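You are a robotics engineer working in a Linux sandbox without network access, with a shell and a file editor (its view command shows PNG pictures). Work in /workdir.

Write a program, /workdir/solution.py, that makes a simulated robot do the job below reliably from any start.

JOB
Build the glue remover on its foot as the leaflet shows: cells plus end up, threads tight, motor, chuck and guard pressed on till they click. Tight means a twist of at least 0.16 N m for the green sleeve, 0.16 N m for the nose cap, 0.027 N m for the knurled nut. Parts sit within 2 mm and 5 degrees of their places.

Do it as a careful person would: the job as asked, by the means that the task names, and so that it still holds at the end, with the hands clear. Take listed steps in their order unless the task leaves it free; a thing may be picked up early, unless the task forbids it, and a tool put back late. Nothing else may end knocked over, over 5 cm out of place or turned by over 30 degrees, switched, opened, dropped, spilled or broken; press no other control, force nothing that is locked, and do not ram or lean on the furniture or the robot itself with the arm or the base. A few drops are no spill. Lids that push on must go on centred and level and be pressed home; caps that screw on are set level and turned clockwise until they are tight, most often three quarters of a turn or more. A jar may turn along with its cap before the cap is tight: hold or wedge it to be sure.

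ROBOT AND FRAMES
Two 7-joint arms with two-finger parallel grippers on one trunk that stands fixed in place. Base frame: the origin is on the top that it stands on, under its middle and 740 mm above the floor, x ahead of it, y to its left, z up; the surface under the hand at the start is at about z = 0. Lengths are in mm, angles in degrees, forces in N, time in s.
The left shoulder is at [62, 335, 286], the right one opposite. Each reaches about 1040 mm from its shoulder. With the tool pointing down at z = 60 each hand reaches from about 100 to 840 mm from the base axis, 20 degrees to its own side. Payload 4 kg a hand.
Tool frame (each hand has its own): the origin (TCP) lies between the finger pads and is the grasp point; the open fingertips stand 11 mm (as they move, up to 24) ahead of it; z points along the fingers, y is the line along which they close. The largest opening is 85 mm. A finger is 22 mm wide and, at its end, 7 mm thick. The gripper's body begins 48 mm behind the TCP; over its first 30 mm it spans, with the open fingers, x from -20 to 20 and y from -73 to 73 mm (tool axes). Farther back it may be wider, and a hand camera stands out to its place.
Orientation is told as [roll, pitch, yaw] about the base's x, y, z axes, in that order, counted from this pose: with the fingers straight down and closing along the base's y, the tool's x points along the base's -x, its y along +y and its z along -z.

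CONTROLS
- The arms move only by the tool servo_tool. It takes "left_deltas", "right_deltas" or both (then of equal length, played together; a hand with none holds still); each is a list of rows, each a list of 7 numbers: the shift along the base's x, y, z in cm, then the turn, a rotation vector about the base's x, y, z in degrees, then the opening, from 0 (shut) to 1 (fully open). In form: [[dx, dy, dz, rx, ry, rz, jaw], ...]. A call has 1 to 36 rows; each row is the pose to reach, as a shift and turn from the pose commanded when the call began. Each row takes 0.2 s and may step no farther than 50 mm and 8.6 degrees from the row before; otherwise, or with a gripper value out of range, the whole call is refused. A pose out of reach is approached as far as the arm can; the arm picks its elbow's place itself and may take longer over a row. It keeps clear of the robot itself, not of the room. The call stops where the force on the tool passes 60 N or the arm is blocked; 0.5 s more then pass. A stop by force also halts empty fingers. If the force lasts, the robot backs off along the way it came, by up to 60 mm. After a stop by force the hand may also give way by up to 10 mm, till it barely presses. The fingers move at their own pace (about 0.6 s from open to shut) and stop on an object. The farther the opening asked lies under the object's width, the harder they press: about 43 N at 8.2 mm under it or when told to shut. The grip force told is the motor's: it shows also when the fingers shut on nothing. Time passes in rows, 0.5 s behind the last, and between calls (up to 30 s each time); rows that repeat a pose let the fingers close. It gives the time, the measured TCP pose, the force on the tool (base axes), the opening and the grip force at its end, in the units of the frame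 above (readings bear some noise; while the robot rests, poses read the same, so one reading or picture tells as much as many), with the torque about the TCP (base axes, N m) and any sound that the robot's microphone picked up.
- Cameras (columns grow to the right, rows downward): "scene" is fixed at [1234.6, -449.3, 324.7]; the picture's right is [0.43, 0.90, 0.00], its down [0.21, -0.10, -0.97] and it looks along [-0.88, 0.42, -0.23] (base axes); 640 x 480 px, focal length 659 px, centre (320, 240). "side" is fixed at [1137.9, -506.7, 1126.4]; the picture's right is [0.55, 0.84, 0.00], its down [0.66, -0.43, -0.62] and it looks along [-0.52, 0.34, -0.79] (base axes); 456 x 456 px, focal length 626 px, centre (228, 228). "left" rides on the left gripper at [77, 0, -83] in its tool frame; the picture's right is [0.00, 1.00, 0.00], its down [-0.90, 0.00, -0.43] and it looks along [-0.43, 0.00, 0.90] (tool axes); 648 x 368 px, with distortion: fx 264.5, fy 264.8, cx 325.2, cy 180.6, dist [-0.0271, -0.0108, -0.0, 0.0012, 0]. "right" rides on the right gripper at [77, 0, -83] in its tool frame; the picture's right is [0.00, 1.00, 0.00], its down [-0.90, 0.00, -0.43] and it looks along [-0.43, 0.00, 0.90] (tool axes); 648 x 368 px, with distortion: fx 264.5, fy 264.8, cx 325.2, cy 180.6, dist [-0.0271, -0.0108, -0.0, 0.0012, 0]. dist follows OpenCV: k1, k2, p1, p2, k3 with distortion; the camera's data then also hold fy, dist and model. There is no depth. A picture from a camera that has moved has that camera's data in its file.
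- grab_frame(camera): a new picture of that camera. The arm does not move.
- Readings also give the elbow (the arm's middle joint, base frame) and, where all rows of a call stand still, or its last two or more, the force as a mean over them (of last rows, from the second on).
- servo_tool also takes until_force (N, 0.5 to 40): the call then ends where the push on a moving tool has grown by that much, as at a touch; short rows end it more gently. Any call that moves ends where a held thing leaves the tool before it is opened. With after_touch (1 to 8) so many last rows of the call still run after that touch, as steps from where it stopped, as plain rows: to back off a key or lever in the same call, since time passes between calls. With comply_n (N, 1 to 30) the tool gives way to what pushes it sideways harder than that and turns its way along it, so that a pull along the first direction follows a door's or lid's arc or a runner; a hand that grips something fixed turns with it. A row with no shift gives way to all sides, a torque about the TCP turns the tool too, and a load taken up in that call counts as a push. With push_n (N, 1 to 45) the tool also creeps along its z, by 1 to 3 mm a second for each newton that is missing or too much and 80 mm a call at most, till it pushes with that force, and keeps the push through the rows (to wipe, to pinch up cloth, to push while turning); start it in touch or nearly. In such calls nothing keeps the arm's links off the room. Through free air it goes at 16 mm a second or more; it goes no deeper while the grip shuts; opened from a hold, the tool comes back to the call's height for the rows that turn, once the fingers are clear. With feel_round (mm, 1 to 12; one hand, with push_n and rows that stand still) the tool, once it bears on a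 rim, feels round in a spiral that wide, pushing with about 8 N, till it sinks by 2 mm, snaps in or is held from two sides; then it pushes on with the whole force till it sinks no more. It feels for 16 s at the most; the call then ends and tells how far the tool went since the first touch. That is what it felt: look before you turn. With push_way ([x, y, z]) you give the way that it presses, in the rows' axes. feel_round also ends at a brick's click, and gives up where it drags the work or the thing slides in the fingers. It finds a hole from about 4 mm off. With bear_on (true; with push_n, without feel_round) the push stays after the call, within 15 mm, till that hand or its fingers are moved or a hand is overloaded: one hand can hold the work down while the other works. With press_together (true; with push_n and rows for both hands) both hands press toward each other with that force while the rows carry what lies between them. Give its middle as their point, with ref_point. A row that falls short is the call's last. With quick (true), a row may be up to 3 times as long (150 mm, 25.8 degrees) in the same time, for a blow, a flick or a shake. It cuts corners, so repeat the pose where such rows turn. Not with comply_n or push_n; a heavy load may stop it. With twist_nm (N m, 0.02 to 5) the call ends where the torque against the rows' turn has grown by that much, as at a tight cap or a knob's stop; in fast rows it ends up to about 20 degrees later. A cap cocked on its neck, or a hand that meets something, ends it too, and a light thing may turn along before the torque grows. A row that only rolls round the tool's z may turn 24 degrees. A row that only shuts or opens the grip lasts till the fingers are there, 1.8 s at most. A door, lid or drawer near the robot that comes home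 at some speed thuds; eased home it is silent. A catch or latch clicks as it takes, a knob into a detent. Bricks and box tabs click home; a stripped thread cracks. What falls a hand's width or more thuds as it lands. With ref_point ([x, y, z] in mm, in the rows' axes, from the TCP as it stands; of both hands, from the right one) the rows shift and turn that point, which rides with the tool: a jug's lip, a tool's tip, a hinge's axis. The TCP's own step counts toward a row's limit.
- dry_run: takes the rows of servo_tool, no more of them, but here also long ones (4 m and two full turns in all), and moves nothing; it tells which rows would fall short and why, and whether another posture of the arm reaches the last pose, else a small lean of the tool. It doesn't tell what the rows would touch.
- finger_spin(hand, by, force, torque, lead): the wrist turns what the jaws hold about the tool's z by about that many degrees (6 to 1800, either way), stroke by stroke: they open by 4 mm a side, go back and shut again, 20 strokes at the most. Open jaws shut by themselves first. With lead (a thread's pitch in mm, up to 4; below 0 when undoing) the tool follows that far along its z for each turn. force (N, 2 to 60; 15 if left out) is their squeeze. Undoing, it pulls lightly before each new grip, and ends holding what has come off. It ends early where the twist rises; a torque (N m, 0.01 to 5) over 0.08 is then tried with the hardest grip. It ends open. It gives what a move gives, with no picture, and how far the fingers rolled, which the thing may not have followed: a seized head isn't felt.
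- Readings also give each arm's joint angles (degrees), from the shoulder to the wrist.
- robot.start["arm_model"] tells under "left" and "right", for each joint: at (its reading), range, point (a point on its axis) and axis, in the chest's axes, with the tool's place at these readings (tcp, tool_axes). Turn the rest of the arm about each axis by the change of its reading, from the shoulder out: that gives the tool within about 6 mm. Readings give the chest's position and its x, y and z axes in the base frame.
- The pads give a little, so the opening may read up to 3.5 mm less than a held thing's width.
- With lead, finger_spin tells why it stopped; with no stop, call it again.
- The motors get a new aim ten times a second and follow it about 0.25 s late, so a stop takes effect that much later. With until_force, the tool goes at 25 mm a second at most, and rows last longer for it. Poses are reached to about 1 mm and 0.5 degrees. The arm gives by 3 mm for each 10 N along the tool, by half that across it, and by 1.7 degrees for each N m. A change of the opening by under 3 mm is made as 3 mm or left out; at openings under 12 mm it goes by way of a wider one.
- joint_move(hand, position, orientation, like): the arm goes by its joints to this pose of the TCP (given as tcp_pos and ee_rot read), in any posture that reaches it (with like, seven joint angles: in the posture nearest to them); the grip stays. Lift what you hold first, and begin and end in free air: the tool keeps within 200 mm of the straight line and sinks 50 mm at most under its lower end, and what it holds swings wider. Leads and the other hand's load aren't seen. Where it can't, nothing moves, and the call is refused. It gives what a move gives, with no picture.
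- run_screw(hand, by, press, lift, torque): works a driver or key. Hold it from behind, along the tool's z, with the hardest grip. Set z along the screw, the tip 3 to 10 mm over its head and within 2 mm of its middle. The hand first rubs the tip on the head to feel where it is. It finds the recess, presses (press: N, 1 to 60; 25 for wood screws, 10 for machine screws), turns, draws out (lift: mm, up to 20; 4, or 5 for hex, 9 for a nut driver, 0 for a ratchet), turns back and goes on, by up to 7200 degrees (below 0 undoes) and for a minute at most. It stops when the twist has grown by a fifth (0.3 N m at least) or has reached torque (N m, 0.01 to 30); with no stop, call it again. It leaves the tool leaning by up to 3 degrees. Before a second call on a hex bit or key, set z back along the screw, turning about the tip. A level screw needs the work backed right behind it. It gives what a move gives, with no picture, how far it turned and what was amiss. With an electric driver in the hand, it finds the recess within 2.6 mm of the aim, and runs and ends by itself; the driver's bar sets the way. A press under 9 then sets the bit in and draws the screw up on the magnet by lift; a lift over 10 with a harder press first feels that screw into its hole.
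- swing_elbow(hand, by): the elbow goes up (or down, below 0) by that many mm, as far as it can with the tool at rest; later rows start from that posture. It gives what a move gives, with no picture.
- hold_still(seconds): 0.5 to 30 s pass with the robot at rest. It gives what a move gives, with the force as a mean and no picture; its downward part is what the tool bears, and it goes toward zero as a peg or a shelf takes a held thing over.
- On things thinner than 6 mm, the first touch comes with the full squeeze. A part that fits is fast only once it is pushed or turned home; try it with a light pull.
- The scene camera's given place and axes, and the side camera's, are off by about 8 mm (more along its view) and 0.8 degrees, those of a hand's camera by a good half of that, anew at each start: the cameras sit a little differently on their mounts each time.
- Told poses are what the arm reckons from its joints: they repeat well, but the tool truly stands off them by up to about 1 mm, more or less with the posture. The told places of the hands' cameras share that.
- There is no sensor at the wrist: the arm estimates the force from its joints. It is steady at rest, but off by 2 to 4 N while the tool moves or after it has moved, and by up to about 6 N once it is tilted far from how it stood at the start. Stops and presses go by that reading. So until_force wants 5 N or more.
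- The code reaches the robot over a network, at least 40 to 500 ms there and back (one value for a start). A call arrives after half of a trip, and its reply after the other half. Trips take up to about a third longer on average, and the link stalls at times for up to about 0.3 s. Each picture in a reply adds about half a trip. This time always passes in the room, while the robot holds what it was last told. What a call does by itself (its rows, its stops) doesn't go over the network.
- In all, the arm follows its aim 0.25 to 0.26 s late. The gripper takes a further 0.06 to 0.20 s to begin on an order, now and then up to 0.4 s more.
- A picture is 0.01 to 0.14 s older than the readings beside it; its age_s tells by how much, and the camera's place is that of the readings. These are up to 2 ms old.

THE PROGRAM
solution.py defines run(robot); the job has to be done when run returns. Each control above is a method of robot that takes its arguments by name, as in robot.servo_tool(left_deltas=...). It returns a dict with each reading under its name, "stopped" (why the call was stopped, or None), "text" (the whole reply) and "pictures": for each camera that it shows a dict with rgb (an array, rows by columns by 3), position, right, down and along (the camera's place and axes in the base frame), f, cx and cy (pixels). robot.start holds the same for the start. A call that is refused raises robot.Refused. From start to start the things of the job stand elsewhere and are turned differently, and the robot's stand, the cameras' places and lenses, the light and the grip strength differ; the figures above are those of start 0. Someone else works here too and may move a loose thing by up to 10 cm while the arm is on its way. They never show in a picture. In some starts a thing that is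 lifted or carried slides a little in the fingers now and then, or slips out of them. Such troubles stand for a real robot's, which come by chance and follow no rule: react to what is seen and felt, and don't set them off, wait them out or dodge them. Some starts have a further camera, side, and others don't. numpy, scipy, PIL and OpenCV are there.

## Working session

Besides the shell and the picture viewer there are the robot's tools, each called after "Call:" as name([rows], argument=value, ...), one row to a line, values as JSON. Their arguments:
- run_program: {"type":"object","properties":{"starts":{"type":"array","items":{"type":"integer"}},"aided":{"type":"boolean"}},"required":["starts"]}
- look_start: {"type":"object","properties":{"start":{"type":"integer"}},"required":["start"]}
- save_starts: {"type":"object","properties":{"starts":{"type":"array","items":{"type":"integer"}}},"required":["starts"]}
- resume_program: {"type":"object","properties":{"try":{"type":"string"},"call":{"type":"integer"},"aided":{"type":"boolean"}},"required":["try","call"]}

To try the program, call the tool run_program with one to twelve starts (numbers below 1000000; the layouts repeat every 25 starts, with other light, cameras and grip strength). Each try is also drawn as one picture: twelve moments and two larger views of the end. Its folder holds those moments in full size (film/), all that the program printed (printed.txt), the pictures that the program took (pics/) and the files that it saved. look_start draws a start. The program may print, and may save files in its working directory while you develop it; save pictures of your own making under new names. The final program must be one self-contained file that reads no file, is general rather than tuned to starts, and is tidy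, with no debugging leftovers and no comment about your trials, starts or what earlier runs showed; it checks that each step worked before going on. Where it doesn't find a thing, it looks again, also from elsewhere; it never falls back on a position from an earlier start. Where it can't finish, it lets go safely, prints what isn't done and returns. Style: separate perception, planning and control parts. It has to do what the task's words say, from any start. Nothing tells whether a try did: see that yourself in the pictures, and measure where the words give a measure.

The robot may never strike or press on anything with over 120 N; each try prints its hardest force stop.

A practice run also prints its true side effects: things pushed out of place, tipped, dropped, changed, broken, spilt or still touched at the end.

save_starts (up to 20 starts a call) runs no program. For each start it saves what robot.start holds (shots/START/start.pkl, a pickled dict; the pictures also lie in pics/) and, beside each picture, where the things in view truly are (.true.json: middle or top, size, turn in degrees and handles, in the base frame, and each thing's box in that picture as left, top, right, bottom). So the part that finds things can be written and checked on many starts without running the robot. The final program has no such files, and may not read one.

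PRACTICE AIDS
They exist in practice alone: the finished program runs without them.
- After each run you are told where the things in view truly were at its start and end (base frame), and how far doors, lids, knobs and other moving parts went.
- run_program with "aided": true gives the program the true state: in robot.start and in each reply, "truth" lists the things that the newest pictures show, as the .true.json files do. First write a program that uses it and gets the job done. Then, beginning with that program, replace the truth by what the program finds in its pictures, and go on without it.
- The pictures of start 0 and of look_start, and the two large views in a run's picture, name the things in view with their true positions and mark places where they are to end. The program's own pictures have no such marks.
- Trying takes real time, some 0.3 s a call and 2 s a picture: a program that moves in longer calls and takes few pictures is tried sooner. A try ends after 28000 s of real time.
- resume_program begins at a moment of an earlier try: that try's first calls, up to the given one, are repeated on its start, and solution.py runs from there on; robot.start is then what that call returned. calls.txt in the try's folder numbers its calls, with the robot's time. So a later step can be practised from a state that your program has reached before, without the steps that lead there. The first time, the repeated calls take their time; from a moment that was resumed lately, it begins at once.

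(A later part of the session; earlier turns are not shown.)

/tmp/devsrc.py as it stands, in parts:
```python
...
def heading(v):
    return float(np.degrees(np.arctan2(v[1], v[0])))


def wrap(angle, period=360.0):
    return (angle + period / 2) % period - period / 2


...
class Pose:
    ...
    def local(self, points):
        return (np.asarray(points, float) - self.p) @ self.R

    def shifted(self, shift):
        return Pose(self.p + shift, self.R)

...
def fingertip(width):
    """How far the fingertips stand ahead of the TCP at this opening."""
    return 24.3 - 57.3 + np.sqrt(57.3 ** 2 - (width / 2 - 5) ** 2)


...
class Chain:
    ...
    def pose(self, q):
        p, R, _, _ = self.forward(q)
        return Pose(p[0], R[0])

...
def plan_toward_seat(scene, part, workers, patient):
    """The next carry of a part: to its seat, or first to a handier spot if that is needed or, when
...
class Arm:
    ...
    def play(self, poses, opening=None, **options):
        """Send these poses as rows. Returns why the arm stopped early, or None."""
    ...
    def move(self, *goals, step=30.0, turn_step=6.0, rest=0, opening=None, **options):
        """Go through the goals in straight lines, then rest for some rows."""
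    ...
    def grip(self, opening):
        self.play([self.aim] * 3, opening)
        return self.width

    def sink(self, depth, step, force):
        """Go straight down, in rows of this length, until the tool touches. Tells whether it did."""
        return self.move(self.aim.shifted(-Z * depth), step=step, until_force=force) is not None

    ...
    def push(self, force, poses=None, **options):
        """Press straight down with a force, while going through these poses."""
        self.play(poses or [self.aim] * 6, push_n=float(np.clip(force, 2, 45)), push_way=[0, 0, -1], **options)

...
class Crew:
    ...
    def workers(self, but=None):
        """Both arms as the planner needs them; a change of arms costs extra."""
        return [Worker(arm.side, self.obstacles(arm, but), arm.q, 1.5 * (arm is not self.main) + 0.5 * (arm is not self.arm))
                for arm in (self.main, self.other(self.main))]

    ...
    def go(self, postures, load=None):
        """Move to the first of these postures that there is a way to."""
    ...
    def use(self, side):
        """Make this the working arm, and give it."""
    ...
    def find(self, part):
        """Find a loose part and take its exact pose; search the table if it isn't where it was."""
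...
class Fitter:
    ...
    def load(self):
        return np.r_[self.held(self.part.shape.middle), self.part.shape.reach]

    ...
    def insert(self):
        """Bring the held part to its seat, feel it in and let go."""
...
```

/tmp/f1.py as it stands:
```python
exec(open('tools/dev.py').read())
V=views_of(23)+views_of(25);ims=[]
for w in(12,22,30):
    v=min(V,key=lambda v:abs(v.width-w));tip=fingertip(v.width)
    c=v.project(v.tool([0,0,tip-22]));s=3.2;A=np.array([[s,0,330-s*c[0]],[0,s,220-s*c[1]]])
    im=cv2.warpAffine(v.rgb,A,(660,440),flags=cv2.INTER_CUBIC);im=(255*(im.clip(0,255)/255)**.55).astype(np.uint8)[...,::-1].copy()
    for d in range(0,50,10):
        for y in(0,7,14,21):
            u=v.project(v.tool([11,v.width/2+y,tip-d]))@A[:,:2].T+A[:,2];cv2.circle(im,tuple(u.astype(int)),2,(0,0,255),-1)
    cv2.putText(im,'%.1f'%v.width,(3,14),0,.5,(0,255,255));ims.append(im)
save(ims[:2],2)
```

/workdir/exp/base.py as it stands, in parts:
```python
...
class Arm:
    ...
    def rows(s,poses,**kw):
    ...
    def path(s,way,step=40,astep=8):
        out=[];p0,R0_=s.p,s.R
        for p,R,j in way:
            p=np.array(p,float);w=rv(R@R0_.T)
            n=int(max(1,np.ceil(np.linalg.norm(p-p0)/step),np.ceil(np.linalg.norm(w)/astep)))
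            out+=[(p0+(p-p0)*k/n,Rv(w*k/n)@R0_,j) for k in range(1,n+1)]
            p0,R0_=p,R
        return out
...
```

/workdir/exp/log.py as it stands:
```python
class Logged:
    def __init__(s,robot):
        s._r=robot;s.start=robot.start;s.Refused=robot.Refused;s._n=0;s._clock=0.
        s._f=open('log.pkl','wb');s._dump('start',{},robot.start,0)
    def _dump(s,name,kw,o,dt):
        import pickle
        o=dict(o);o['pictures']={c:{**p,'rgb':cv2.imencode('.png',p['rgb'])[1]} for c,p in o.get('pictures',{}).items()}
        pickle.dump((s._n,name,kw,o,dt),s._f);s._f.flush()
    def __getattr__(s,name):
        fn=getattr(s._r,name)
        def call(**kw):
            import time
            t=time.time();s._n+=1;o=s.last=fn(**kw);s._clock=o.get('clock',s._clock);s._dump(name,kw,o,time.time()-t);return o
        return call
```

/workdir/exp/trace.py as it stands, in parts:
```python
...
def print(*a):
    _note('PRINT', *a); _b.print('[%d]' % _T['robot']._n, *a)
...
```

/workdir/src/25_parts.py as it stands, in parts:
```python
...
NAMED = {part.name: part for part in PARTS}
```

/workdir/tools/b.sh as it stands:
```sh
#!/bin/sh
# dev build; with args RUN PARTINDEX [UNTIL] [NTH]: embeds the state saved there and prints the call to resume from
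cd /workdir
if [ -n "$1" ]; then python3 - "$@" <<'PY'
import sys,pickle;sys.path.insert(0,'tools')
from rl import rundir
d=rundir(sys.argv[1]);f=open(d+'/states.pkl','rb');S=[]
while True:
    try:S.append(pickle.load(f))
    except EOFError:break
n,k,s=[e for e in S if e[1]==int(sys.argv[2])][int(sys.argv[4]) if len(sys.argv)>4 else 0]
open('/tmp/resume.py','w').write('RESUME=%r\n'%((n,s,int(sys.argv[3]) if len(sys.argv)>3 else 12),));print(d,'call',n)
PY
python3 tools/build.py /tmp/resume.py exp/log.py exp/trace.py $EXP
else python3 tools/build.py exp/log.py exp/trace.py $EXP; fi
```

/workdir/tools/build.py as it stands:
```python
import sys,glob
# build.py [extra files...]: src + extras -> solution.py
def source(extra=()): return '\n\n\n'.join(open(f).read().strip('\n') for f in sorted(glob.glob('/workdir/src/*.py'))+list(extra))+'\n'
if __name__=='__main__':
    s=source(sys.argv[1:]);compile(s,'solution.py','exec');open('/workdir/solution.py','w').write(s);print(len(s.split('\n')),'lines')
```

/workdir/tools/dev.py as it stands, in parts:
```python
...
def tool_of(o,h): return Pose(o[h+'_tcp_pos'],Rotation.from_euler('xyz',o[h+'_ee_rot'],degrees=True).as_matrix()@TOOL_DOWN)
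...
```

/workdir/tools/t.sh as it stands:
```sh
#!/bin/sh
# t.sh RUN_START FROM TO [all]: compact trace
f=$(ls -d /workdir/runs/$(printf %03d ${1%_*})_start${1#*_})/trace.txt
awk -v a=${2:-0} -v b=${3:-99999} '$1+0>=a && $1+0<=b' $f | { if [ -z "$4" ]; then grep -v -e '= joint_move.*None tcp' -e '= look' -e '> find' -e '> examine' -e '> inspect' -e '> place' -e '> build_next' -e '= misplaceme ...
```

```bash
cd /workdir; cat tools/rl.py; sed -n 1,60p src/50_kinematics.py; cat exp/f1.py | head -50
```

```text
import pickle,cv2,glob,numpy as np
np.set_printoptions(precision=2,suppress=True,linewidth=170)
def rundir(n):
    a,*b=str(n).split('_');return sorted(glob.glob(f'/workdir/runs/{int(a):03d}_'+(f'start{b[0]}' if b else '*')))[0]
def load(n,pics=True):
    out=[]
    with open(rundir(n)+'/log.pkl','rb') as f:
        while True:
            try: e=pickle.load(f)
            except Exception: break
            if pics:
                for p in e[3].get('pictures',{}).values(): p['rgb']=cv2.imdecode(p['rgb'],1)
            out.append(e)
    return out
# ======================================================================================
# Planning: the arms' kinematics and what they have to keep clear of
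# ======================================================================================

def zyz_angles(R, branch):
    """Euler angles z, y, z of each matrix; the middle one has the sign of branch."""
    return np.degrees([np.arctan2(branch * R[:, 1, 2], branch * R[:, 0, 2]),
                       branch * np.arccos(R[:, 2, 2].clip(-1, 1)),
                       np.arctan2(branch * R[:, 2, 1], -branch * R[:, 2, 0])]).T


def stacked(poses):
    return np.array([pose.p for pose in poses]), np.array([pose.R for pose in poses])


class Chain:
    """Kinematics of one arm. All methods work on many postures at once."""

    HAND_BALLS = np.array([[0, 0, -260, 44], [0, 0, -210, 42], [0, 0, -160, 42], [0, 0, -115, 44], [0, 0, -80, 46],
                           [74, 0, -97, 32], [58, 22, -154, 34], [58, -22, -154, 34], [-42, 0, -92, 30],
                           [0, 52, -75, 30], [0, -52, -75, 30], [0, 54, -38, 28], [0, -54, -38, 28],
                           [0, 46, -2, 20], [0, -46, -2, 20], [0, 0, 5, 24]], float)
    LINK_BALLS = [(1, 3, share, radius) for share, radius in ((0.2, 62), (0.4, 52), (0.6, 52), (0.8, 60), (1, 68))] \
        + [(3, 5, share, radius) for share, radius in ((0.25, 58), (0.5, 48), (0.75, 48), (1, 54))]

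    def __init__(self, start, side):
        model = start["arm_model"][side]
        chest = Pose(start["chest position"], np.array(start["chest axes"]).T)
        self.at = np.array(model["at"], float)
        self.low, self.high = np.array(model["range"], float).T
        self.points, self.axes = chest(model["point"]), unit(np.array(model["axis"]) @ chest.R.T)
        self.tool = chest @ Pose(model["tcp"], Rotation.from_matrix(np.array(model["tool_axes"]).T).as_matrix())
        p, R, joints, axes = self.forward(np.zeros(7))
        self.straight_tool, self.sense = R[0], np.sign(axes[0, :, 1] + axes[0, :, 2])
        self.shoulder = np.array([*joints[0, 0, :2], joints[0, 1, 2]])
        self.upper, self.fore, self.hand = np.diff([*joints[0, [1, 3, 5], 2], p[0, 2]])
        self.base = np.array([[*self.shoulder[:2], z, r] for z, r in ((40, 54), (110, 54), (190, 56), (280, 66))])
        self.radii = np.array([ball[3] for ball in self.LINK_BALLS] + list(self.HAND_BALLS[:, 3]))

    def forward(self, q):
        """The tool's place and axes, and a point on each joint and its axis."""
        q = np.atleast_2d(q)
        R, shift, joints, axes = np.tile(np.eye(3), (len(q), 1, 1)), np.zeros((len(q), 3)), [], []
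        for j in range(7):
            joints.append(R @ self.points[j] + shift)
            axes.append(R @ self.axes[j])
            R = R @ turns_about(self.axes[j], q[:, j] - self.at[j])
            shift = joints[-1] - R @ self.points[j]
        return R @ self.tool.p + shift, R @ self.tool.R, np.stack(joints, 1), np.stack(axes, 1)

    def pose(self, q):
        p, R, _, _ = self.forward(q)
        return Pose(p[0], R[0])

    def balls(self, q):
        """Centres of the balls that cover the links and the hand."""
        p, R, joints, _ = self.forward(q)
        links = [joints[:, a] + share * (joints[:, b] - joints[:, a]) for a, b, share, _ in self.LINK_BALLS]
        return np.concatenate([np.stack(links, 1), p[:, None] + self.HAND_BALLS[:, :3] @ R.transpose(0, 2, 1)], 1)

def tru(job,name):
    o=job.robot.grab_frame(camera=job.crew.arm.side)
    return next(({k:t[k] for k in('centre','tilt','yaw','foot_top_z')} for t in o['truth'] if name in t['name']),None)
def down_over(job,p,yaw,z=90,load=None):
    c=job.crew;poses=[Pose([p[0],p[1],30],turn(Z*(yaw+k))@TOOL_DOWN) for k in(0,180)]
    side,i,q=plan_stand(poses,z-30,[w for w in c.workers() if w.side==c.arm.side],40);c.go([q],load);return poses[i]
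def experiment(job):
    c,s,f=job.crew,job.scene,job.fitter;part=NAMED['round board']
    c.find(part);carry,_=plan_toward_seat(s,part,c.workers(part),False);f.take(part,carry);a=c.arm
    spots=free_spots(s,c.obstacles(a));T=down_over(job,spots[0],0,load=f.load)
    a.move(T.shifted(Z*5));a.sink(20,1,5);print('touch',a.pose,a.width,fingertip(a.width));f._let_go(50);t=tru(job,'board');print(t)
    for opening,lift,push in((44,0.0,0),(44,0.8,0),(44,1.3,0),(50,1.5,0)):
        P=Pose([*t['centre'][:2],35],T.R);a.move(P,opening=opening,rest=2);a.sink(20,1,5);z=a.pose.p[2];F=a.force[2]
        a.move(a.aim.shifted(Z*lift),rest=1);z2=a.pose.p[2];F2=a.force[2];a.grip(0);w=a.width;z3=a.pose.p[2];F3=a.force[2]
        a.move(a.aim.shifted(Z*8),step=2);a.move(a.aim.shifted(Z*30),step=8);t2=tru(job,'board')
        print('pinch',opening,lift,'z %.1f %.1f %.1f F %.1f %.1f %.1f w %.1f %.1f'%(z,z2,z3,F,F2,F3,w,a.width),a.pose,t2)
        a.move(P.shifted(-Z*6));a.sink(20,1,5);a.grip(50);a.move(a.aim.shifted(Z*30));t=tru(job,'board')
    part=NAMED['steel rod'];a.move(a.aim.shifted(Z*40))
    c.find(part);carry,_=plan_toward_seat(s,part,c.workers(part),False);f.take(part,carry);a=c.arm
    T=down_over(job,spots[1],0,z=120,load=f.load);a.move(a.aim.turned(turn(Y*-25)));a.sink(90,3,5);a.grip(40);a.move(a.aim.shifted(Z*50));a.move(a.aim.turned(turn(Y*25)),rest=5)
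    t=tru(job,'rod');print('rod',t)
    for opening,lift in((17,0.5),(17,1.0),(17,1.5)):
        c.scene.loose[part]=part.resting('side',[*t['centre'][:2],MAT_TOP],t['yaw']);ok=c.examine(part);print(ok,_fmt(s.loose.get(part)))
        pose=s.loose[part] if ok else part.resting('side',[*t['centre'][:2],MAT_TOP],t['yaw'])
        T=down_over(job,pose(Z*25),heading(pose.axis));a.grip(opening);a.move(T.shifted(Z*2));a.sink(20,1,5);z=a.pose.p[2];F=a.force[2]
        a.move(a.aim.shifted(Z*lift),rest=1);z2=a.pose.p[2];F2=a.force[2];a.grip(0);w=a.width;z3=a.pose.p[2];F3=a.force[2]
        a.move(a.aim.shifted(Z*8),step=2);a.move(a.aim.shifted(Z*30),step=8);t2=tru(job,'rod')
        print('pinch',opening,lift,'z %.1f %.1f %.1f F %.1f %.1f %.1f w %.1f %.1f'%(z,z2,z3,F,F2,F3,w,a.width),a.pose,t2)
        a.move(T);a.sink(20,1,5);a.grip(20);a.move(a.aim.shifted(Z*30));t=tru(job,'rod')
```

```bash
cd /workdir; cat tools/dev.py; cat tools/pics.py
```

```text
import sys,time;sys.path.insert(0,'/workdir/tools')
from rl import *
import build
open('/tmp/devsrc.py','w').write(build.source())
exec(compile(build.source(),'/tmp/devsrc.py','exec'))
M0=Pose([0.52,5.79,4.9],turn([-0.21,0.13,-0.13]))
def tool_of(o,h): return Pose(o[h+'_tcp_pos'],Rotation.from_euler('xyz',o[h+'_ee_rot'],degrees=True).as_matrix()@TOOL_DOWN)
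def views_of(n,h='right',mount=M0):
    V=[];last=None
    for k,name,kw,o,dt in load(n):
        if h+'_tcp_pos' in o: last=o
        if k and h in o['pictures']:
            v=View(o['pictures'][h],mount,tool_of(last,h),last[h+'_grip_width']);v.call=k;v.truth=o.get('truth');V.append(v)
    return V
def draw(v,items,centre=None,half=None,px=380,gam=.75,label='',others=()):
    if centre is None: centre=items[0][1](items[0][0].middle)
    half=half or items[0][0].reach*1.25
    c=v.project(np.array(centre,float));s=px/2/(half*v.scale(centre))
    A=np.array([[s,0,px/2-s*c[0]],[0,s,px/2-s*c[1]]])
    im=cv2.warpAffine(v.rgb,A,(px,px),flags=cv2.INTER_CUBIC);im=(255*(im.clip(0,255)/255)**gam).astype(np.uint8)[...,::-1].copy()
    for sh,po in items:
        _,u,n,w=outline_in(v,sh,po,others)
        for a in u@A[:,:2].T+A[:,2]: cv2.circle(im,(int(a[0]*16),int(a[1]*16)),14,(0,0,255),-1,cv2.LINE_AA,4)
    cv2.putText(im,label,(3,14),0,.45,(0,255,255),1);return im
def save(ims,cols,f='/workdir/v/a.png'):
    ims=list(ims)
    while len(ims)%cols: ims.append(ims[0]*0)
    cv2.imwrite(f,np.vstack([np.hstack(ims[i:i+cols]) for i in range(0,len(ims),cols)]))
def lie(shape,c,yaw):
    R=turn(Z*yaw)@turn(Y*90);return Pose(np.array(c,float)-R@shape.middle,R)
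SH={'purple cell':'CELL','contact bridge':'BRIDGE','round board':'BOARD','motor cup':'CUP','steel rod':'ROD','silver motor':'MOTOR','green sleeve':'SLEEVE','nose cap':'CAP','brass chuck':'CHUCK','knurled nut':'NUT','rod guard':'GUARD','parts block':'BLOCK'}
def true_pose(t):
    s=globals()[SH[t['name']]]
    if t['tilt']>45: return s,lie(s,t['centre'],t['yaw']-(90 if t['name']=='rod guard' else 0))
    return s,upright([*t['centre'][:2],t['foot_top_z'][0]],t['yaw'])
def start_of(i):
    import pickle;return pickle.load(open(f'/workdir/shots/{i}/start.pkl','rb'))
def start_views(s):
    return {c:View(p,None,*((tool_of(s,c),85.) if c in('left','right') else ())) for c,p in s['pictures'].items()}
def all_views(n,mounts={}):
    """hand views of a run, with .call .truth .side"""
    L=load(n);s=L[0][3];V=[];last={h:s for h in('left','right')}
    mat={h:mat_tint(s['pictures'][h]['rgb']) for h in last};cam={h:tool_of(s,h).inv()@View(s['pictures'][h]).told for h in last}
    for k,name,kw,o,dt in L[1:]:
        for h in last:
            if h+'_tcp_pos' in o: last[h]=o
            if h in o['pictures']:
                v=View(o['pictures'][h],mounts.get(h),None,last[h][h+'_grip_width'],mat[h]);v.tool=v.told@cam[h].inv();v.call=k;v.truth=o.get('truth');v.side=h;V.append(v)
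    return V
def data(n):
    import pickle
    tags,m,leaf=pickle.load(open(rundir(n)+'/meta.pkl','rb'));tags=dict(tags);V=all_views(n,{h:Pose(*m[h][:2]) for h in m})
    for v in V: v.tag=tags.get(v.call,'cal')
    return V,Pose(*next(m[h][2] for h in m if m[h][2])),Pose(*leaf)
DATA=['29_3','29_17']+['30_%d'%i for i in(0,2,5,6,7,9,12,13,15,18,20)]
NM=dict(zip(['purple cell','purple cell','contact bridge','round board','motor cup','silver motor','green sleeve','nose cap','brass chuck','steel rod','knurled nut','rod guard'],PARTS))
def tpose(t):
    if t['name']=='parts block': return BLOCK,upright([*t['centre'][:2],0],t['yaw'])
    p=NM[t['name']];side=45<t['tilt']<135;z=t['centre'][2]-p.radius if side else t['foot_top_z'][0]
    z=0 if z<2 else PLATE_TOP if 12<z<15 else z
    return p.shape,p.resting(SIDE if side else UP if t['tilt']<90 else DOWN,[*t['centre'][:2],z],t['yaw']-90*(t['name']=='rod guard' and side))
def remount(n):
    import pickle,json,os
    f=rundir(n)+'/meta.pkl';tags,m,leaf=pickle.load(open(f,'rb'));V=[v for v in all_views(n) if v.call not in dict(tags)]
    for h in m:
        if not m[h][2]: continue
        F=Pose(*m[h][2]);S=[]
        for v in V:
            if v.side==h: v.camera=v.told@Pose(*m[h][:2]);r,q=settle([v],FOOT,F,[4,4,4,1,1,1]);S+=[(v,*e) for e in screw_pixels(v,q)]
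        a,b,e=solve_mount(S,F);print(n,h,len(S),a,rotvec(a.R),b,round(e,2));m[h]=(a.p,a.R,(b.p,b.R))
    pickle.dump((tags,m,leaf),open(f,'wb'))
def scene_of(F,Lf):
    S=Scene.__new__(Scene);S.foot,S.leaflet,S.block,S.loose,S.built,S.ruled_out,S.last_seen=F,Lf,None,{},{},[],{};S.posts=[(POST,Pose(p)) for p in([0,0,0],[60,330,0],[60,-330,0])];return S
exec(open('/workdir/exp/trace.py').read().split('def _pack')[1].join(['def _pack','']).split('_build_next =')[0])
def states(n):
    import pickle
    f=open(rundir(n)+'/states.pkl','rb');S=[]
    while True:
        try:S.append(pickle.load(f))
        except EOFError:return S
def job_at(n,call=1e9):
    """the saved job state at the last part start before this call"""
    return _restore(None,[s for s in states(n) if s[0]<=call][-1][2])
def run_views(n):
    A=job_at(n).crew.arms;V={}
    for k,name,kw,o,dt in load(n):
        for h,a in A.items():
            if h+'_grip_width' in o: a.width=o[h+'_grip_width']
            if name=='grab_frame' and h in o['pictures']: v=V[k]=a.view_of(o['pictures'][h]);v.call,v.truth,v.side=k,o.get('truth'),h
    return V
def truth(v,name): return [t for t in v.truth or [] if name in t['name']]
# pics.py RUN cols scale calls...: montage of the pictures of these calls (nearest later picture)
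import sys;sys.path.insert(0,'/workdir/tools')
from rl import *
L=[e for e in load(sys.argv[1]) if e[3]['pictures'] and e[0]];cols=int(sys.argv[2]);s=float(sys.argv[3]);ims=[]
for c in sys.argv[4:]:
    e=next(e for e in L if e[0]>=int(c));im=cv2.resize(next(iter(e[3]['pictures'].values()))['rgb'][...,::-1],(int(648*s),int(368*s)),interpolation=cv2.INTER_CUBIC)
    im=(255*(im/255)**.8).astype(np.uint8);cv2.putText(im,str(e[0]),(3,16),0,.55,(0,0,255),2);ims.append(im)
while len(ims)%cols: ims.append(ims[0]*0)
cv2.imwrite('/workdir/v/a.png',np.vstack([np.hstack(ims[i:i+cols]) for i in range(0,len(ims),cols)]))
```

```bash
cd /workdir; cat > /tmp/a.py <<'EOF'
exec(open('/workdir/tools/dev.py').read())
for run in ('39_22','39_27','39_29'):
    L=load(run,False);t=None
    for i,(k,name,kw,o,dt) in enumerate(L):
        for x in o.get('truth') or []:
            if 'rod' in x['name'] and 'steel' in x['name']: t=x
        if name!='servo_tool' or t is None or t['tilt']<45: continue
        side='left' if 'left_deltas' in kw else 'right';rows=kw[side+'_deltas']
        if rows[-1][6]==0 and len(rows)==3 and o[side+'_tcp_pos'][2]<45:
            T=tool_of(o,side);b=L[i-1][3];c=T.local(np.array(t['centre'],float))
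            print(run,k,'rod',t['centre'],t['tilt'],t['yaw'],'in tool',np.round(c,1),'dyaw %.0f'%wrap(heading(T.R[:,0])-t['yaw'],180),'z',b[side+'_tcp_pos'][2],o[side+'_tcp_pos'][2],'Fz',L[i-2][3][side+'_wrist_force'][2],b[side+'_wrist_force'][2],o[side+'_wrist_force'][2],'w',o[side+'_grip_width'],o[side+'_gripper_force'],'rp',o[side+'_ee_rot'][:2])
print([ (w,round(fingertip(w),2)) for w in (0,3,6,10,12,17,25,40,85)])
EOF
OMP_NUM_THREADS=1 python3 /tmp/a.py; grep -n "def fingertip" -A28 src/20_shapes.py; python3 tools/pics.py 39_22 2 1 692 696 715 732
```

```text
39_22 695 rod [655.0, -30.0, 2.0] 90 -137.0 in tool [-17.9  -0.4  22. ] dyaw -90 z 23.9 24.0 Fz 2.5 4.6 4.3 w 2.3 38.3 rp [0.1, 0.0]
39_22 718 rod [493.0, -42.0, 1.0] 90 -6.0 in tool [-11.5  22.3  22.8] dyaw -86 z 23.9 23.8 Fz 1.2 3.8 0.6 w 0.0 33.3 rp [0.0, -0.1]
39_22 735 rod [493.0, -42.0, 1.0] 90 -4.0 in tool [-12.4  -0.   25.4] dyaw 90 z 24.1 26.4 Fz 1.3 2.7 4.2 w 0.0 34.4 rp [0.1, -0.1]
39_22 751 rod [498.0, -43.0, 1.0] 90 176.0 in tool [-12.9   0.2  25. ] dyaw 89 z 24.0 26.0 Fz -0.3 0.5 3.5 w 0.0 34.3 rp [0.1, 0.0]
39_22 768 rod [500.0, -43.0, 1.0] 90 180.0 in tool [-12.9   1.1  25.2] dyaw 89 z 24.1 26.2 Fz 2.4 2.0 4.2 w 0.0 33.9 rp [0.0, -0.1]
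39_22 784 rod [506.0, -43.0, 1.0] 90 0.0 in tool [-12.6  -1.   25.4] dyaw -89 z 24.1 26.4 Fz 0.8 3.4 5.2 w 0.0 35.5 rp [-0.2, 0.2]
39_22 801 rod [509.0, -43.0, 1.0] 90 -179.0 in tool [-12.1   2.1  25.3] dyaw -90 z 24.0 26.3 Fz 1.3 1.6 4.0 w 0.0 35.4 rp [0.0, 0.1]
39_22 818 rod [514.0, -43.0, 1.0] 90 5.0 in tool [-13.1   0.   25.1] dyaw 90 z 24.2 26.1 Fz 1.1 0.5 3.5 w 0.0 33.9 rp [0.0, 0.0]
39_22 834 rod [515.0, -43.0, 1.0] 90 5.0 in tool [-12.5  -4.1  25.2] dyaw -90 z 24.2 26.2 Fz 3.0 1.0 3.9 w 0.0 35.2 rp [-0.2, 0.1]
39_27 711 rod [622.0, 23.0, 1.0] 90 71.0 in tool [-13.9   0.3  25. ] dyaw -90 z 24.1 26.0 Fz 2.2 2.3 4.8 w 0.0 41.8 rp [0.0, 0.1]
39_27 733 rod [622.0, 23.0, 1.0] 90 -109.0 in tool [-8.9 -0.4 25.1] dyaw -90 z 24.2 26.1 Fz 4.8 3.0 4.6 w 0.0 41.3 rp [0.1, -0.1]
39_27 756 rod [622.0, 23.0, 1.0] 90 -110.0 in tool [-16.7   4.   25.2] dyaw 89 z 24.3 26.1 Fz 1.1 3.0 3.6 w 0.0 39.7 rp [0.3, -0.3]
39_27 775 rod [623.0, 25.0, 1.0] 90 -111.0 in tool [-4.6  1.1 25.1] dyaw -90 z 24.2 26.1 Fz 0.8 2.5 2.7 w 0.0 40.8 rp [0.2, 0.1]
39_27 795 rod [624.0, 29.0, 1.0] 90 71.0 in tool [-4.3 -1.2 25.2] dyaw -90 z 24.1 26.2 Fz 0.1 1.2 3.4 w 0.0 41.4 rp [0.0, -0.1]
39_27 817 rod [626.0, 33.0, 1.0] 90 -111.0 in tool [-14.2  -2.6  25.2] dyaw -90 z 24.2 26.2 Fz 1.7 1.0 3.6 w 0.0 0.1 rp [-0.1, -0.1]
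39_27 835 rod [626.0, 33.0, 1.0] 90 -110.0 in tool [-12.4   0.5  25.3] dyaw 90 z 24.2 26.3 Fz 0.4 1.7 3.4 w 0.0 41.9 rp [0.2, 0.2]
39_27 853 rod [625.0, 31.0, 1.0] 90 -107.0 in tool [-14.3   1.2  25.2] dyaw 90 z 24.1 26.2 Fz -1.5 0.4 3.7 w 0.0 40.8 rp [-0.3, 0.0]
39_27 872 rod [625.0, 30.0, 1.0] 90 -108.0 in tool [-13.3  -0.1  25.2] dyaw 90 z 24.0 26.2 Fz 1.0 0.8 3.0 w 0.0 41.5 rp [-0.2, 0.0]
39_29 656 rod [609.0, -105.0, 12.0] 65 38.0 in tool [-1.4  0.7 24.9] dyaw 79 z 33.9 34.2 Fz -0.2 0.5 0.3 w 0.0 32.3 rp [0.2, -23.9]
39_29 674 rod [609.0, -105.0, 12.0] 65 38.0 in tool [ 1.2 -0.2 24.7] dyaw 79 z 34.1 34.2 Fz 0.1 0.5 0.4 w 0.0 35.8 rp [0.3, 23.2]
39_29 714 rod [609.0, -105.0, 12.0] 65 38.0 in tool [-267.    33.2   11.1] dyaw -38 z 23.2 23.2 Fz 1.6 1.6 1.3 w 0.0 36.3 rp [-0.1, 0.0]
[(0, np.float64(24.08)), (3, np.float64(24.19)), (6, np.float64(24.27)), (10, np.float64(24.3)), (12, np.float64(24.29)), (17, np.float64(24.19)), (25, np.float64(23.81)), (40, np.float64(22.3)), (85, np.float64(10.32))]
```

View /workdir/v/a.png

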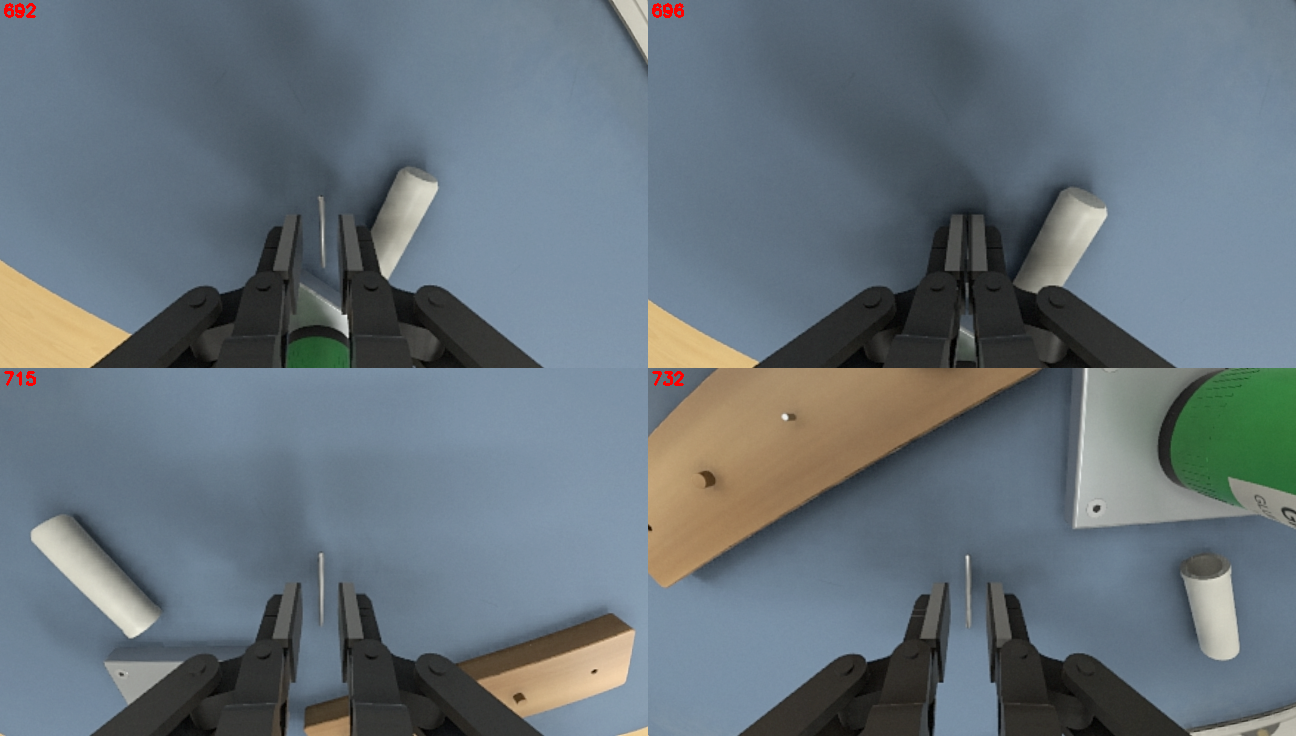

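```bash
cd /workdir; cat > exp/f3.py <<'EOF'
def experiment(job):
    c,s,f=job.crew,job.scene,job.fitter;part=NAMED['steel rod']
    for push,opening,keep in((8,17,0),(14,17,0),(22,17,0),(10,17,1),(10,13,0),(14,17,0),(22,17,0),(10,17,1)):
        c.find(part);carry,_=plan_toward_seat(s,part,c.workers(part),False);a=c.use(carry.side);c.go([carry.above]);a.grip(opening)
        T=s.loose[part]@carry.grasp;a.move(T.shifted(Z*5),step=8,rest=1);F0=a.force[2];a.sink(13,.8,5);z=a.pose.p[2]
        if keep: a.push(F0+push);z2,F2=a.pose.p[2],a.force[2];a.play([a.aim]*6,0,push_n=float(F0+push),push_way=[0,0,-1])
        else: a.move(a.aim.shifted(-Z*push*.3),step=1,rest=2);z2,F2=a.pose.p[2],a.force[2];a.grip(0)
        w,z3,F3=a.width,a.pose.p[2],a.force[2];a.move(a.aim.shifted(Z*12),step=2,rest=3)
        print('push',push,opening,keep,'z %.1f %.1f %.1f F %.1f %.1f w %.1f %.1f'%(z,z2,z3,F2-F0,F3-F0,w,a.width))
        if a.width>1: a.sink(20,1,5)
        a.grip(17);a.move(a.aim.shifted(Z*30))
EOF
EXP=exp/f3.py tools/b.sh 39_27 9 12 2
```

```text
/workdir/runs/039_start27 call 713
2721 lines
```

Call:
resume_program(try="039_start27", call=713, aided=true)

```text
start 27: the program ran to its end; ended at 2404 s after 148 calls; force stops 0; side effects: none; picture: runs/040_start27/film.png
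truly, at the start (base frame, mm): purple cell middle [402.0, -129.0, 18.0], turned 99.0 degrees; purple cell middle [165.0, -38.0, 18.0], turned -143.0 degrees; contact bridge middle [468.0, 75.0, 8.0], turned 134.0 degrees; round board middle [644.0, -23.0, 27.0], turned -5.0 degrees; motor cup middle [175.0, 101.0, 8.0], turned 144.0 degrees; steel rod middle [803.0, -36.0, 28.0], turned -5.0 degrees; silver motor middle [591.0, 95.0, 14.0], turned -25.0 degrees; green sleeve middle [337.0, -33.0, 23.0], turned -11.0 degrees; nose cap middle [587.0, -256.0, 10.0], turned -84.0 degrees; brass chuck middle [540.0, -165.0, 6.0], turned -144.0 degrees; knurled nut middle [798.0, -147.0, 6.0], turned 139.0 degrees; rod guard middle [551.0, 17.0, 10.0], turned 82.0 degrees; leaflet middle [604.0, 247.0, 133.0], turned 1.0 degrees; parts block middle [719.0, -29.0, 13.0], turned -5.0 degrees
truly, at the end (base frame, mm): purple cell middle [510.0, -35.0, 36.0], turned 74.0 degrees; purple cell middle [490.0, -35.0, 36.0], turned -89.0 degrees; contact bridge middle [500.0, -35.0, 57.0], turned 180.0 degrees; round board middle [500.0, -35.0, 59.0], turned 0.0 degrees; motor cup middle [500.0, -35.0, 66.0], turned 179.0 degrees; silver motor middle [500.0, -35.0, 95.0], turned 109.0 degrees; green sleeve middle [500.0, -35.0, 61.0], turned -179.0 degrees; nose cap middle [500.0, -35.0, 104.0], turned -63.0 degrees; brass chuck middle [500.0, -35.0, 126.0], turned -37.0 degrees; knurled nut middle [798.0, -147.0, 6.0], turned 139.0 degrees; rod guard middle [593.0, 62.0, 10.0], turned 87.0 degrees
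[730] push 8 17 0 z 24.0 24.0 26.1 F 4.3 5.1 w 0.0 0.0
[747] push 14 17 0 z 34.2 34.1 33.6 F 0.7 0.0 w 0.0 0.0
[765] push 22 17 0 z 24.1 24.0 25.8 F 11.2 10.9 w 0.0 0.0
[783] push 10 17 1 z 24.0 23.9 26.0 F 10.5 9.4 w 0.0 0.0
[803] push 10 13 0 z 24.2 24.1 26.1 F 5.6 6.8 w 0.0 0.0
[821] push 14 17 0 z 24.1 24.0 24.0 F 7.5 7.1 w 2.8 2.5
[840] push 22 17 0 z 24.0 23.9 23.8 F 8.9 9.4 w 2.5 0.0
[856] push 10 17 1 z 24.2 24.1 26.1 F 11.3 10.1 w 0.0 0.0
[861] Not built: steel rod, knurled nut, rod guard
clock 2404 calls 861 cpu 32
```

```bash
cd /workdir; cat > /tmp/m.py <<'EOF'
import sys;sys.path.insert(0,'/workdir/tools')
from rl import *
ims=[]
for a in sys.argv[3:]:
    run,c=a.split(':');L=[e for e in load(run) if e[3]['pictures'] and e[0]];s=float(sys.argv[2])
    for c in c.split(','):
        e=next(e for e in L if e[0]>=int(c));im=cv2.resize(next(iter(e[3]['pictures'].values()))['rgb'][...,::-1],(int(648*s),int(368*s)),interpolation=cv2.INTER_CUBIC)
        im=(255*(im/255)**.8).astype(np.uint8);cv2.putText(im,run+':'+str(e[0]),(3,16),0,.55,(0,0,255),2);ims.append(im)
cols=int(sys.argv[1])
while len(ims)%cols: ims.append(ims[0]*0)
cv2.imwrite('/workdir/v/a.png',np.vstack([np.hstack(ims[i:i+cols]) for i in range(0,len(ims),cols)]))
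EOF
cp /tmp/m.py tools/mp.py; python3 tools/mp.py 2 1 39_29:640,653 39_30:717,719 39_31:850,856 39_32:606,613; tools/t.sh 39_31 835 885 | cut -c1-200 | grep -v "sits\|verify\|inspect\|measure\|review\|recover"
```

```text
 837 1960 = search(steel rod,[2],(750.4,-87.3,1.8)/ax[-0.893,0.45,0.0]/y150.4,0.33) -> 0.65 (777.6,-145.8,3.3)/ax[-0.0,-0.001,1.0]/y-27.2 
 837 1960 = identify(steel rod,[2],(777.6,-145.8,3.3)/ax[-0.0,-0.001,1.0]/y-27.2) -> (0.32,(777.6,-145.8,3.3)/ax[-0.0,-0.002,1.0]/y-27.2,1.00) 
 840 1966 = search(steel rod,[3],(777.6,-145.8,3.3)/ax[-0.0,-0.002,1.0]/y-27.2,0.33) -> 0.65 (777.6,-145.8,3.3)/ax[-0.001,-0.002,1.0]/y-27.3 
 840 1966 = identify(steel rod,[3],(777.6,-145.8,3.3)/ax[-0.001,-0.002,1.0]/y-27.3) -> (0.32,(777.6,-145.7,3.3)/ax[-0.001,-0.003,1.0]/y-27.3,1.00) 
 842 1968 = search(steel rod,[4],(777.6,-145.7,3.3)/ax[-0.001,-0.003,1.0]/y-27.3,0.33) -> 0.61 (777.5,-146.1,3.3)/ax[-0.003,0.002,1.0]/y-27.1 
 842 1968 = identify(steel rod,[4],(777.5,-146.1,3.3)/ax[-0.003,0.002,1.0]/y-27.1) -> (0.28,(777.6,-146.1,3.3)/ax[-0.004,0.003,1.0]/y-27.1,1.00) 
 842 1968 = rule_out(steel rod,(777.6,-145.7,3.3)/ax[-0.001,-0.003,1.0]/y-27.3) 
 842 1968 = search(steel rod,[1]) -> 0.23 (890.6,-138.3,1.8)/ax[1.0,-0.001,0.0]/y-0.1 
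 842 1968 < examine -> False None [7.3s]
 844 1972 = search(steel rod,[1]) -> 0.53 (628.5,-102.5,1.8)/ax[-0.873,0.488,-0.0]/y-28.1 
 850 1990 = search(steel rod,[2],(628.5,-102.5,1.8)/ax[-0.873,0.488,-0.0]/y-28.1,0.33) -> 0.55 (685.9,-54.9,1.8)/ax[-0.886,0.463,0.0]/y155.2 
 850 1990 = identify(steel rod,[2],(685.9,-54.9,1.8)/ax[-0.886,0.463,0.0]/y155.2) -> (0.00,0.00) 
 850 1990 = rule_out(steel rod,(628.5,-102.5,1.8)/ax[-0.873,0.488,-0.0]/y-28.1) 
 850 1990 = search(steel rod,[1]) -> 0.60 (658.3,-40.8,1.8)/ax[-0.867,0.499,0.0]/y150.1 
 853 2003 = search(steel rod,[2],(658.3,-40.8,1.8)/ax[-0.867,0.499,0.0]/y150.1,0.33) -> 0.45 (713.8,-81.1,1.8)/ax[-0.913,0.408,-0.0]/y-26.4 
 853 2003 = identify(steel rod,[2],(713.8,-81.1,1.8)/ax[-0.913,0.408,-0.0]/y-26.4) -> (0.24,(711.5,-87.8,1.8)/ax[-0.834,0.551,-0.0]/y-36.6,0.24) 
 856 2009 = search(steel rod,[3],(711.5,-87.8,1.8)/ax[-0.834,0.551,-0.0]/y-36.6,0.33) -> 0.47 (737.1,-94.5,1.8)/ax[-0.89,0.455,0.0]/y154.1 
 856 2009 = identify(steel rod,[3],(737.1,-94.5,1.8)/ax[-0.89,0.455,0.0]/y154.1) -> (0.47,(742.4,-97.2,1.8)/ax[-0.891,0.455,0.0]/y153.0,0.47) 
 856 2009 < examine -> True (742.4,-97.2,1.8)/ax[-0.891,0.455,0.0]/y153.0 [9.9s]
 856 2009 = plan_toward_seat(steel rod,[2],False) False 
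 856 2009 > make_room(steel rod)
 856 2009 PRINT Setback: there is no way to take hold of the steel rod
 856 2009 ===== steel rod
 863 2027 = search(steel rod,[2],(742.4,-97.2,1.8)/ax[-0.891,0.455,0.0]/y153.0,0.33) -> 0.47 (725.1,-84.8,17.8)/ax[-0.891,0.454,0.0]/y153.0 
 863 2027 = identify(steel rod,[2],(725.1,-84.8,17.8)/ax[-0.891,0.454,0.0]/y153.0) -> (0.60,(721.2,-86.3,1.8)/ax[-0.892,0.452,0.0]/y153.2,0.60) 
 863 2027 < examine -> True (721.2,-86.3,1.8)/ax[-0.892,0.452,0.0]/y153.2 [3.2s]
 863 2027 = plan_toward_seat(steel rod,[2],False) False 
 863 2027 > make_room(steel rod)
 863 2027 PRINT Setback: there is no way to take hold of the steel rod
 863 2027 ===== steel rod
 869 2045 = search(steel rod,[2],(721.2,-86.3,1.8)/ax[-0.892,0.452,0.0]/y153.2,0.33) -> 0.36 (773.6,-109.6,17.8)/ax[-0.891,0.454,-0.0]/y-24.9 
 869 2045 = identify(steel rod,[2],(773.6,-109.6,17.8)/ax[-0.891,0.454,-0.0]/y-24.9) -> (0.67,(775.0,-113.6,1.8)/ax[-0.891,0.454,0.0]/y153.0,0.67) 
 869 2045 < examine -> True (775.0,-113.6,1.8)/ax[-0.891,0.454,0.0]/y153.0 
 869 2045 = plan_toward_seat(steel rod,[2],False) False 
 869 2045 > make_room(steel rod)
 869 2045 PRINT Setback: there is no way to take hold of the steel rod
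 869 2045 ===== steel rod
 875 2059 = search(steel rod,[2],(775.0,-113.6,1.8)/ax[-0.891,0.454,0.0]/y153.0,0.33) -> 0.23 None 
 875 2059 = identify(steel rod,[2],(775.0,-113.6,1.8)/ax[-0.891,0.454,0.0]/y153.0) -> (0.12,(778.8,-104.5,17.8)/ax[-0.967,0.255,0.0]/y159.3,0.12) 
 875 2059 = rule_out(steel rod,(775.0,-113.6,1.8)/ax[-0.891,0.454,0.0]/y153.0) 
 875 2059 = search(steel rod,[1]) -> 0.44 (776.2,-148.2,16.3)/up/y0.1 
 876 2063 = play([3]) tcp(745.1,-106.1,104.0) F[0.9,-1.3,-1.8] w85.0 
 879 2068 = search(steel rod,[2],(776.2,-148.2,16.3)/up/y0.1,0.33) -> 0.38 (778.1,-144.3,16.3)/up/y0.1 
 879 2068 = identify(steel rod,[2],(778.1,-144.3,16.3)/up/y0.1) -> (0.37,(778.1,-144.3,16.3)/up/y-29.8,0.37) 
 879 2068 < examine -> True (778.1,-144.3,16.3)/up/y-29.8 [6.7s]
 879 2068 = plan_toward_seat(steel rod,[2],False) True 
 879 2068 > take(steel rod,Carry(0.92 right w3.0 open[17.0,17.0] grasp(-2.5,-4.3,57.4)/ax[0.155,0.268,-0.951]/y60.0 goal(500.7,-34.5,124.3)/up/y-29.9 above[12,55,0,53,-7,55,22] over[34,22,0,98,2,41,-6
 882 2077 = play([3],17.00) tcp(773.4,-146.7,133.8) F[0.5,-1.3,0.2] w17.3 
 883 2079 = play([8],uf=9) tcp(773.4,-146.7,94.8) F[-0.9,-0.7,0.3] w17.3 
 884 2079 PRINT Setback: the steel rod is no longer where it was
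 885 2080 = play([3]) tcp(773.6,-147.1,131.2) F[-0.3,-2.6,-0.1] w17.3 
 885 2080 ===== steel rod
```

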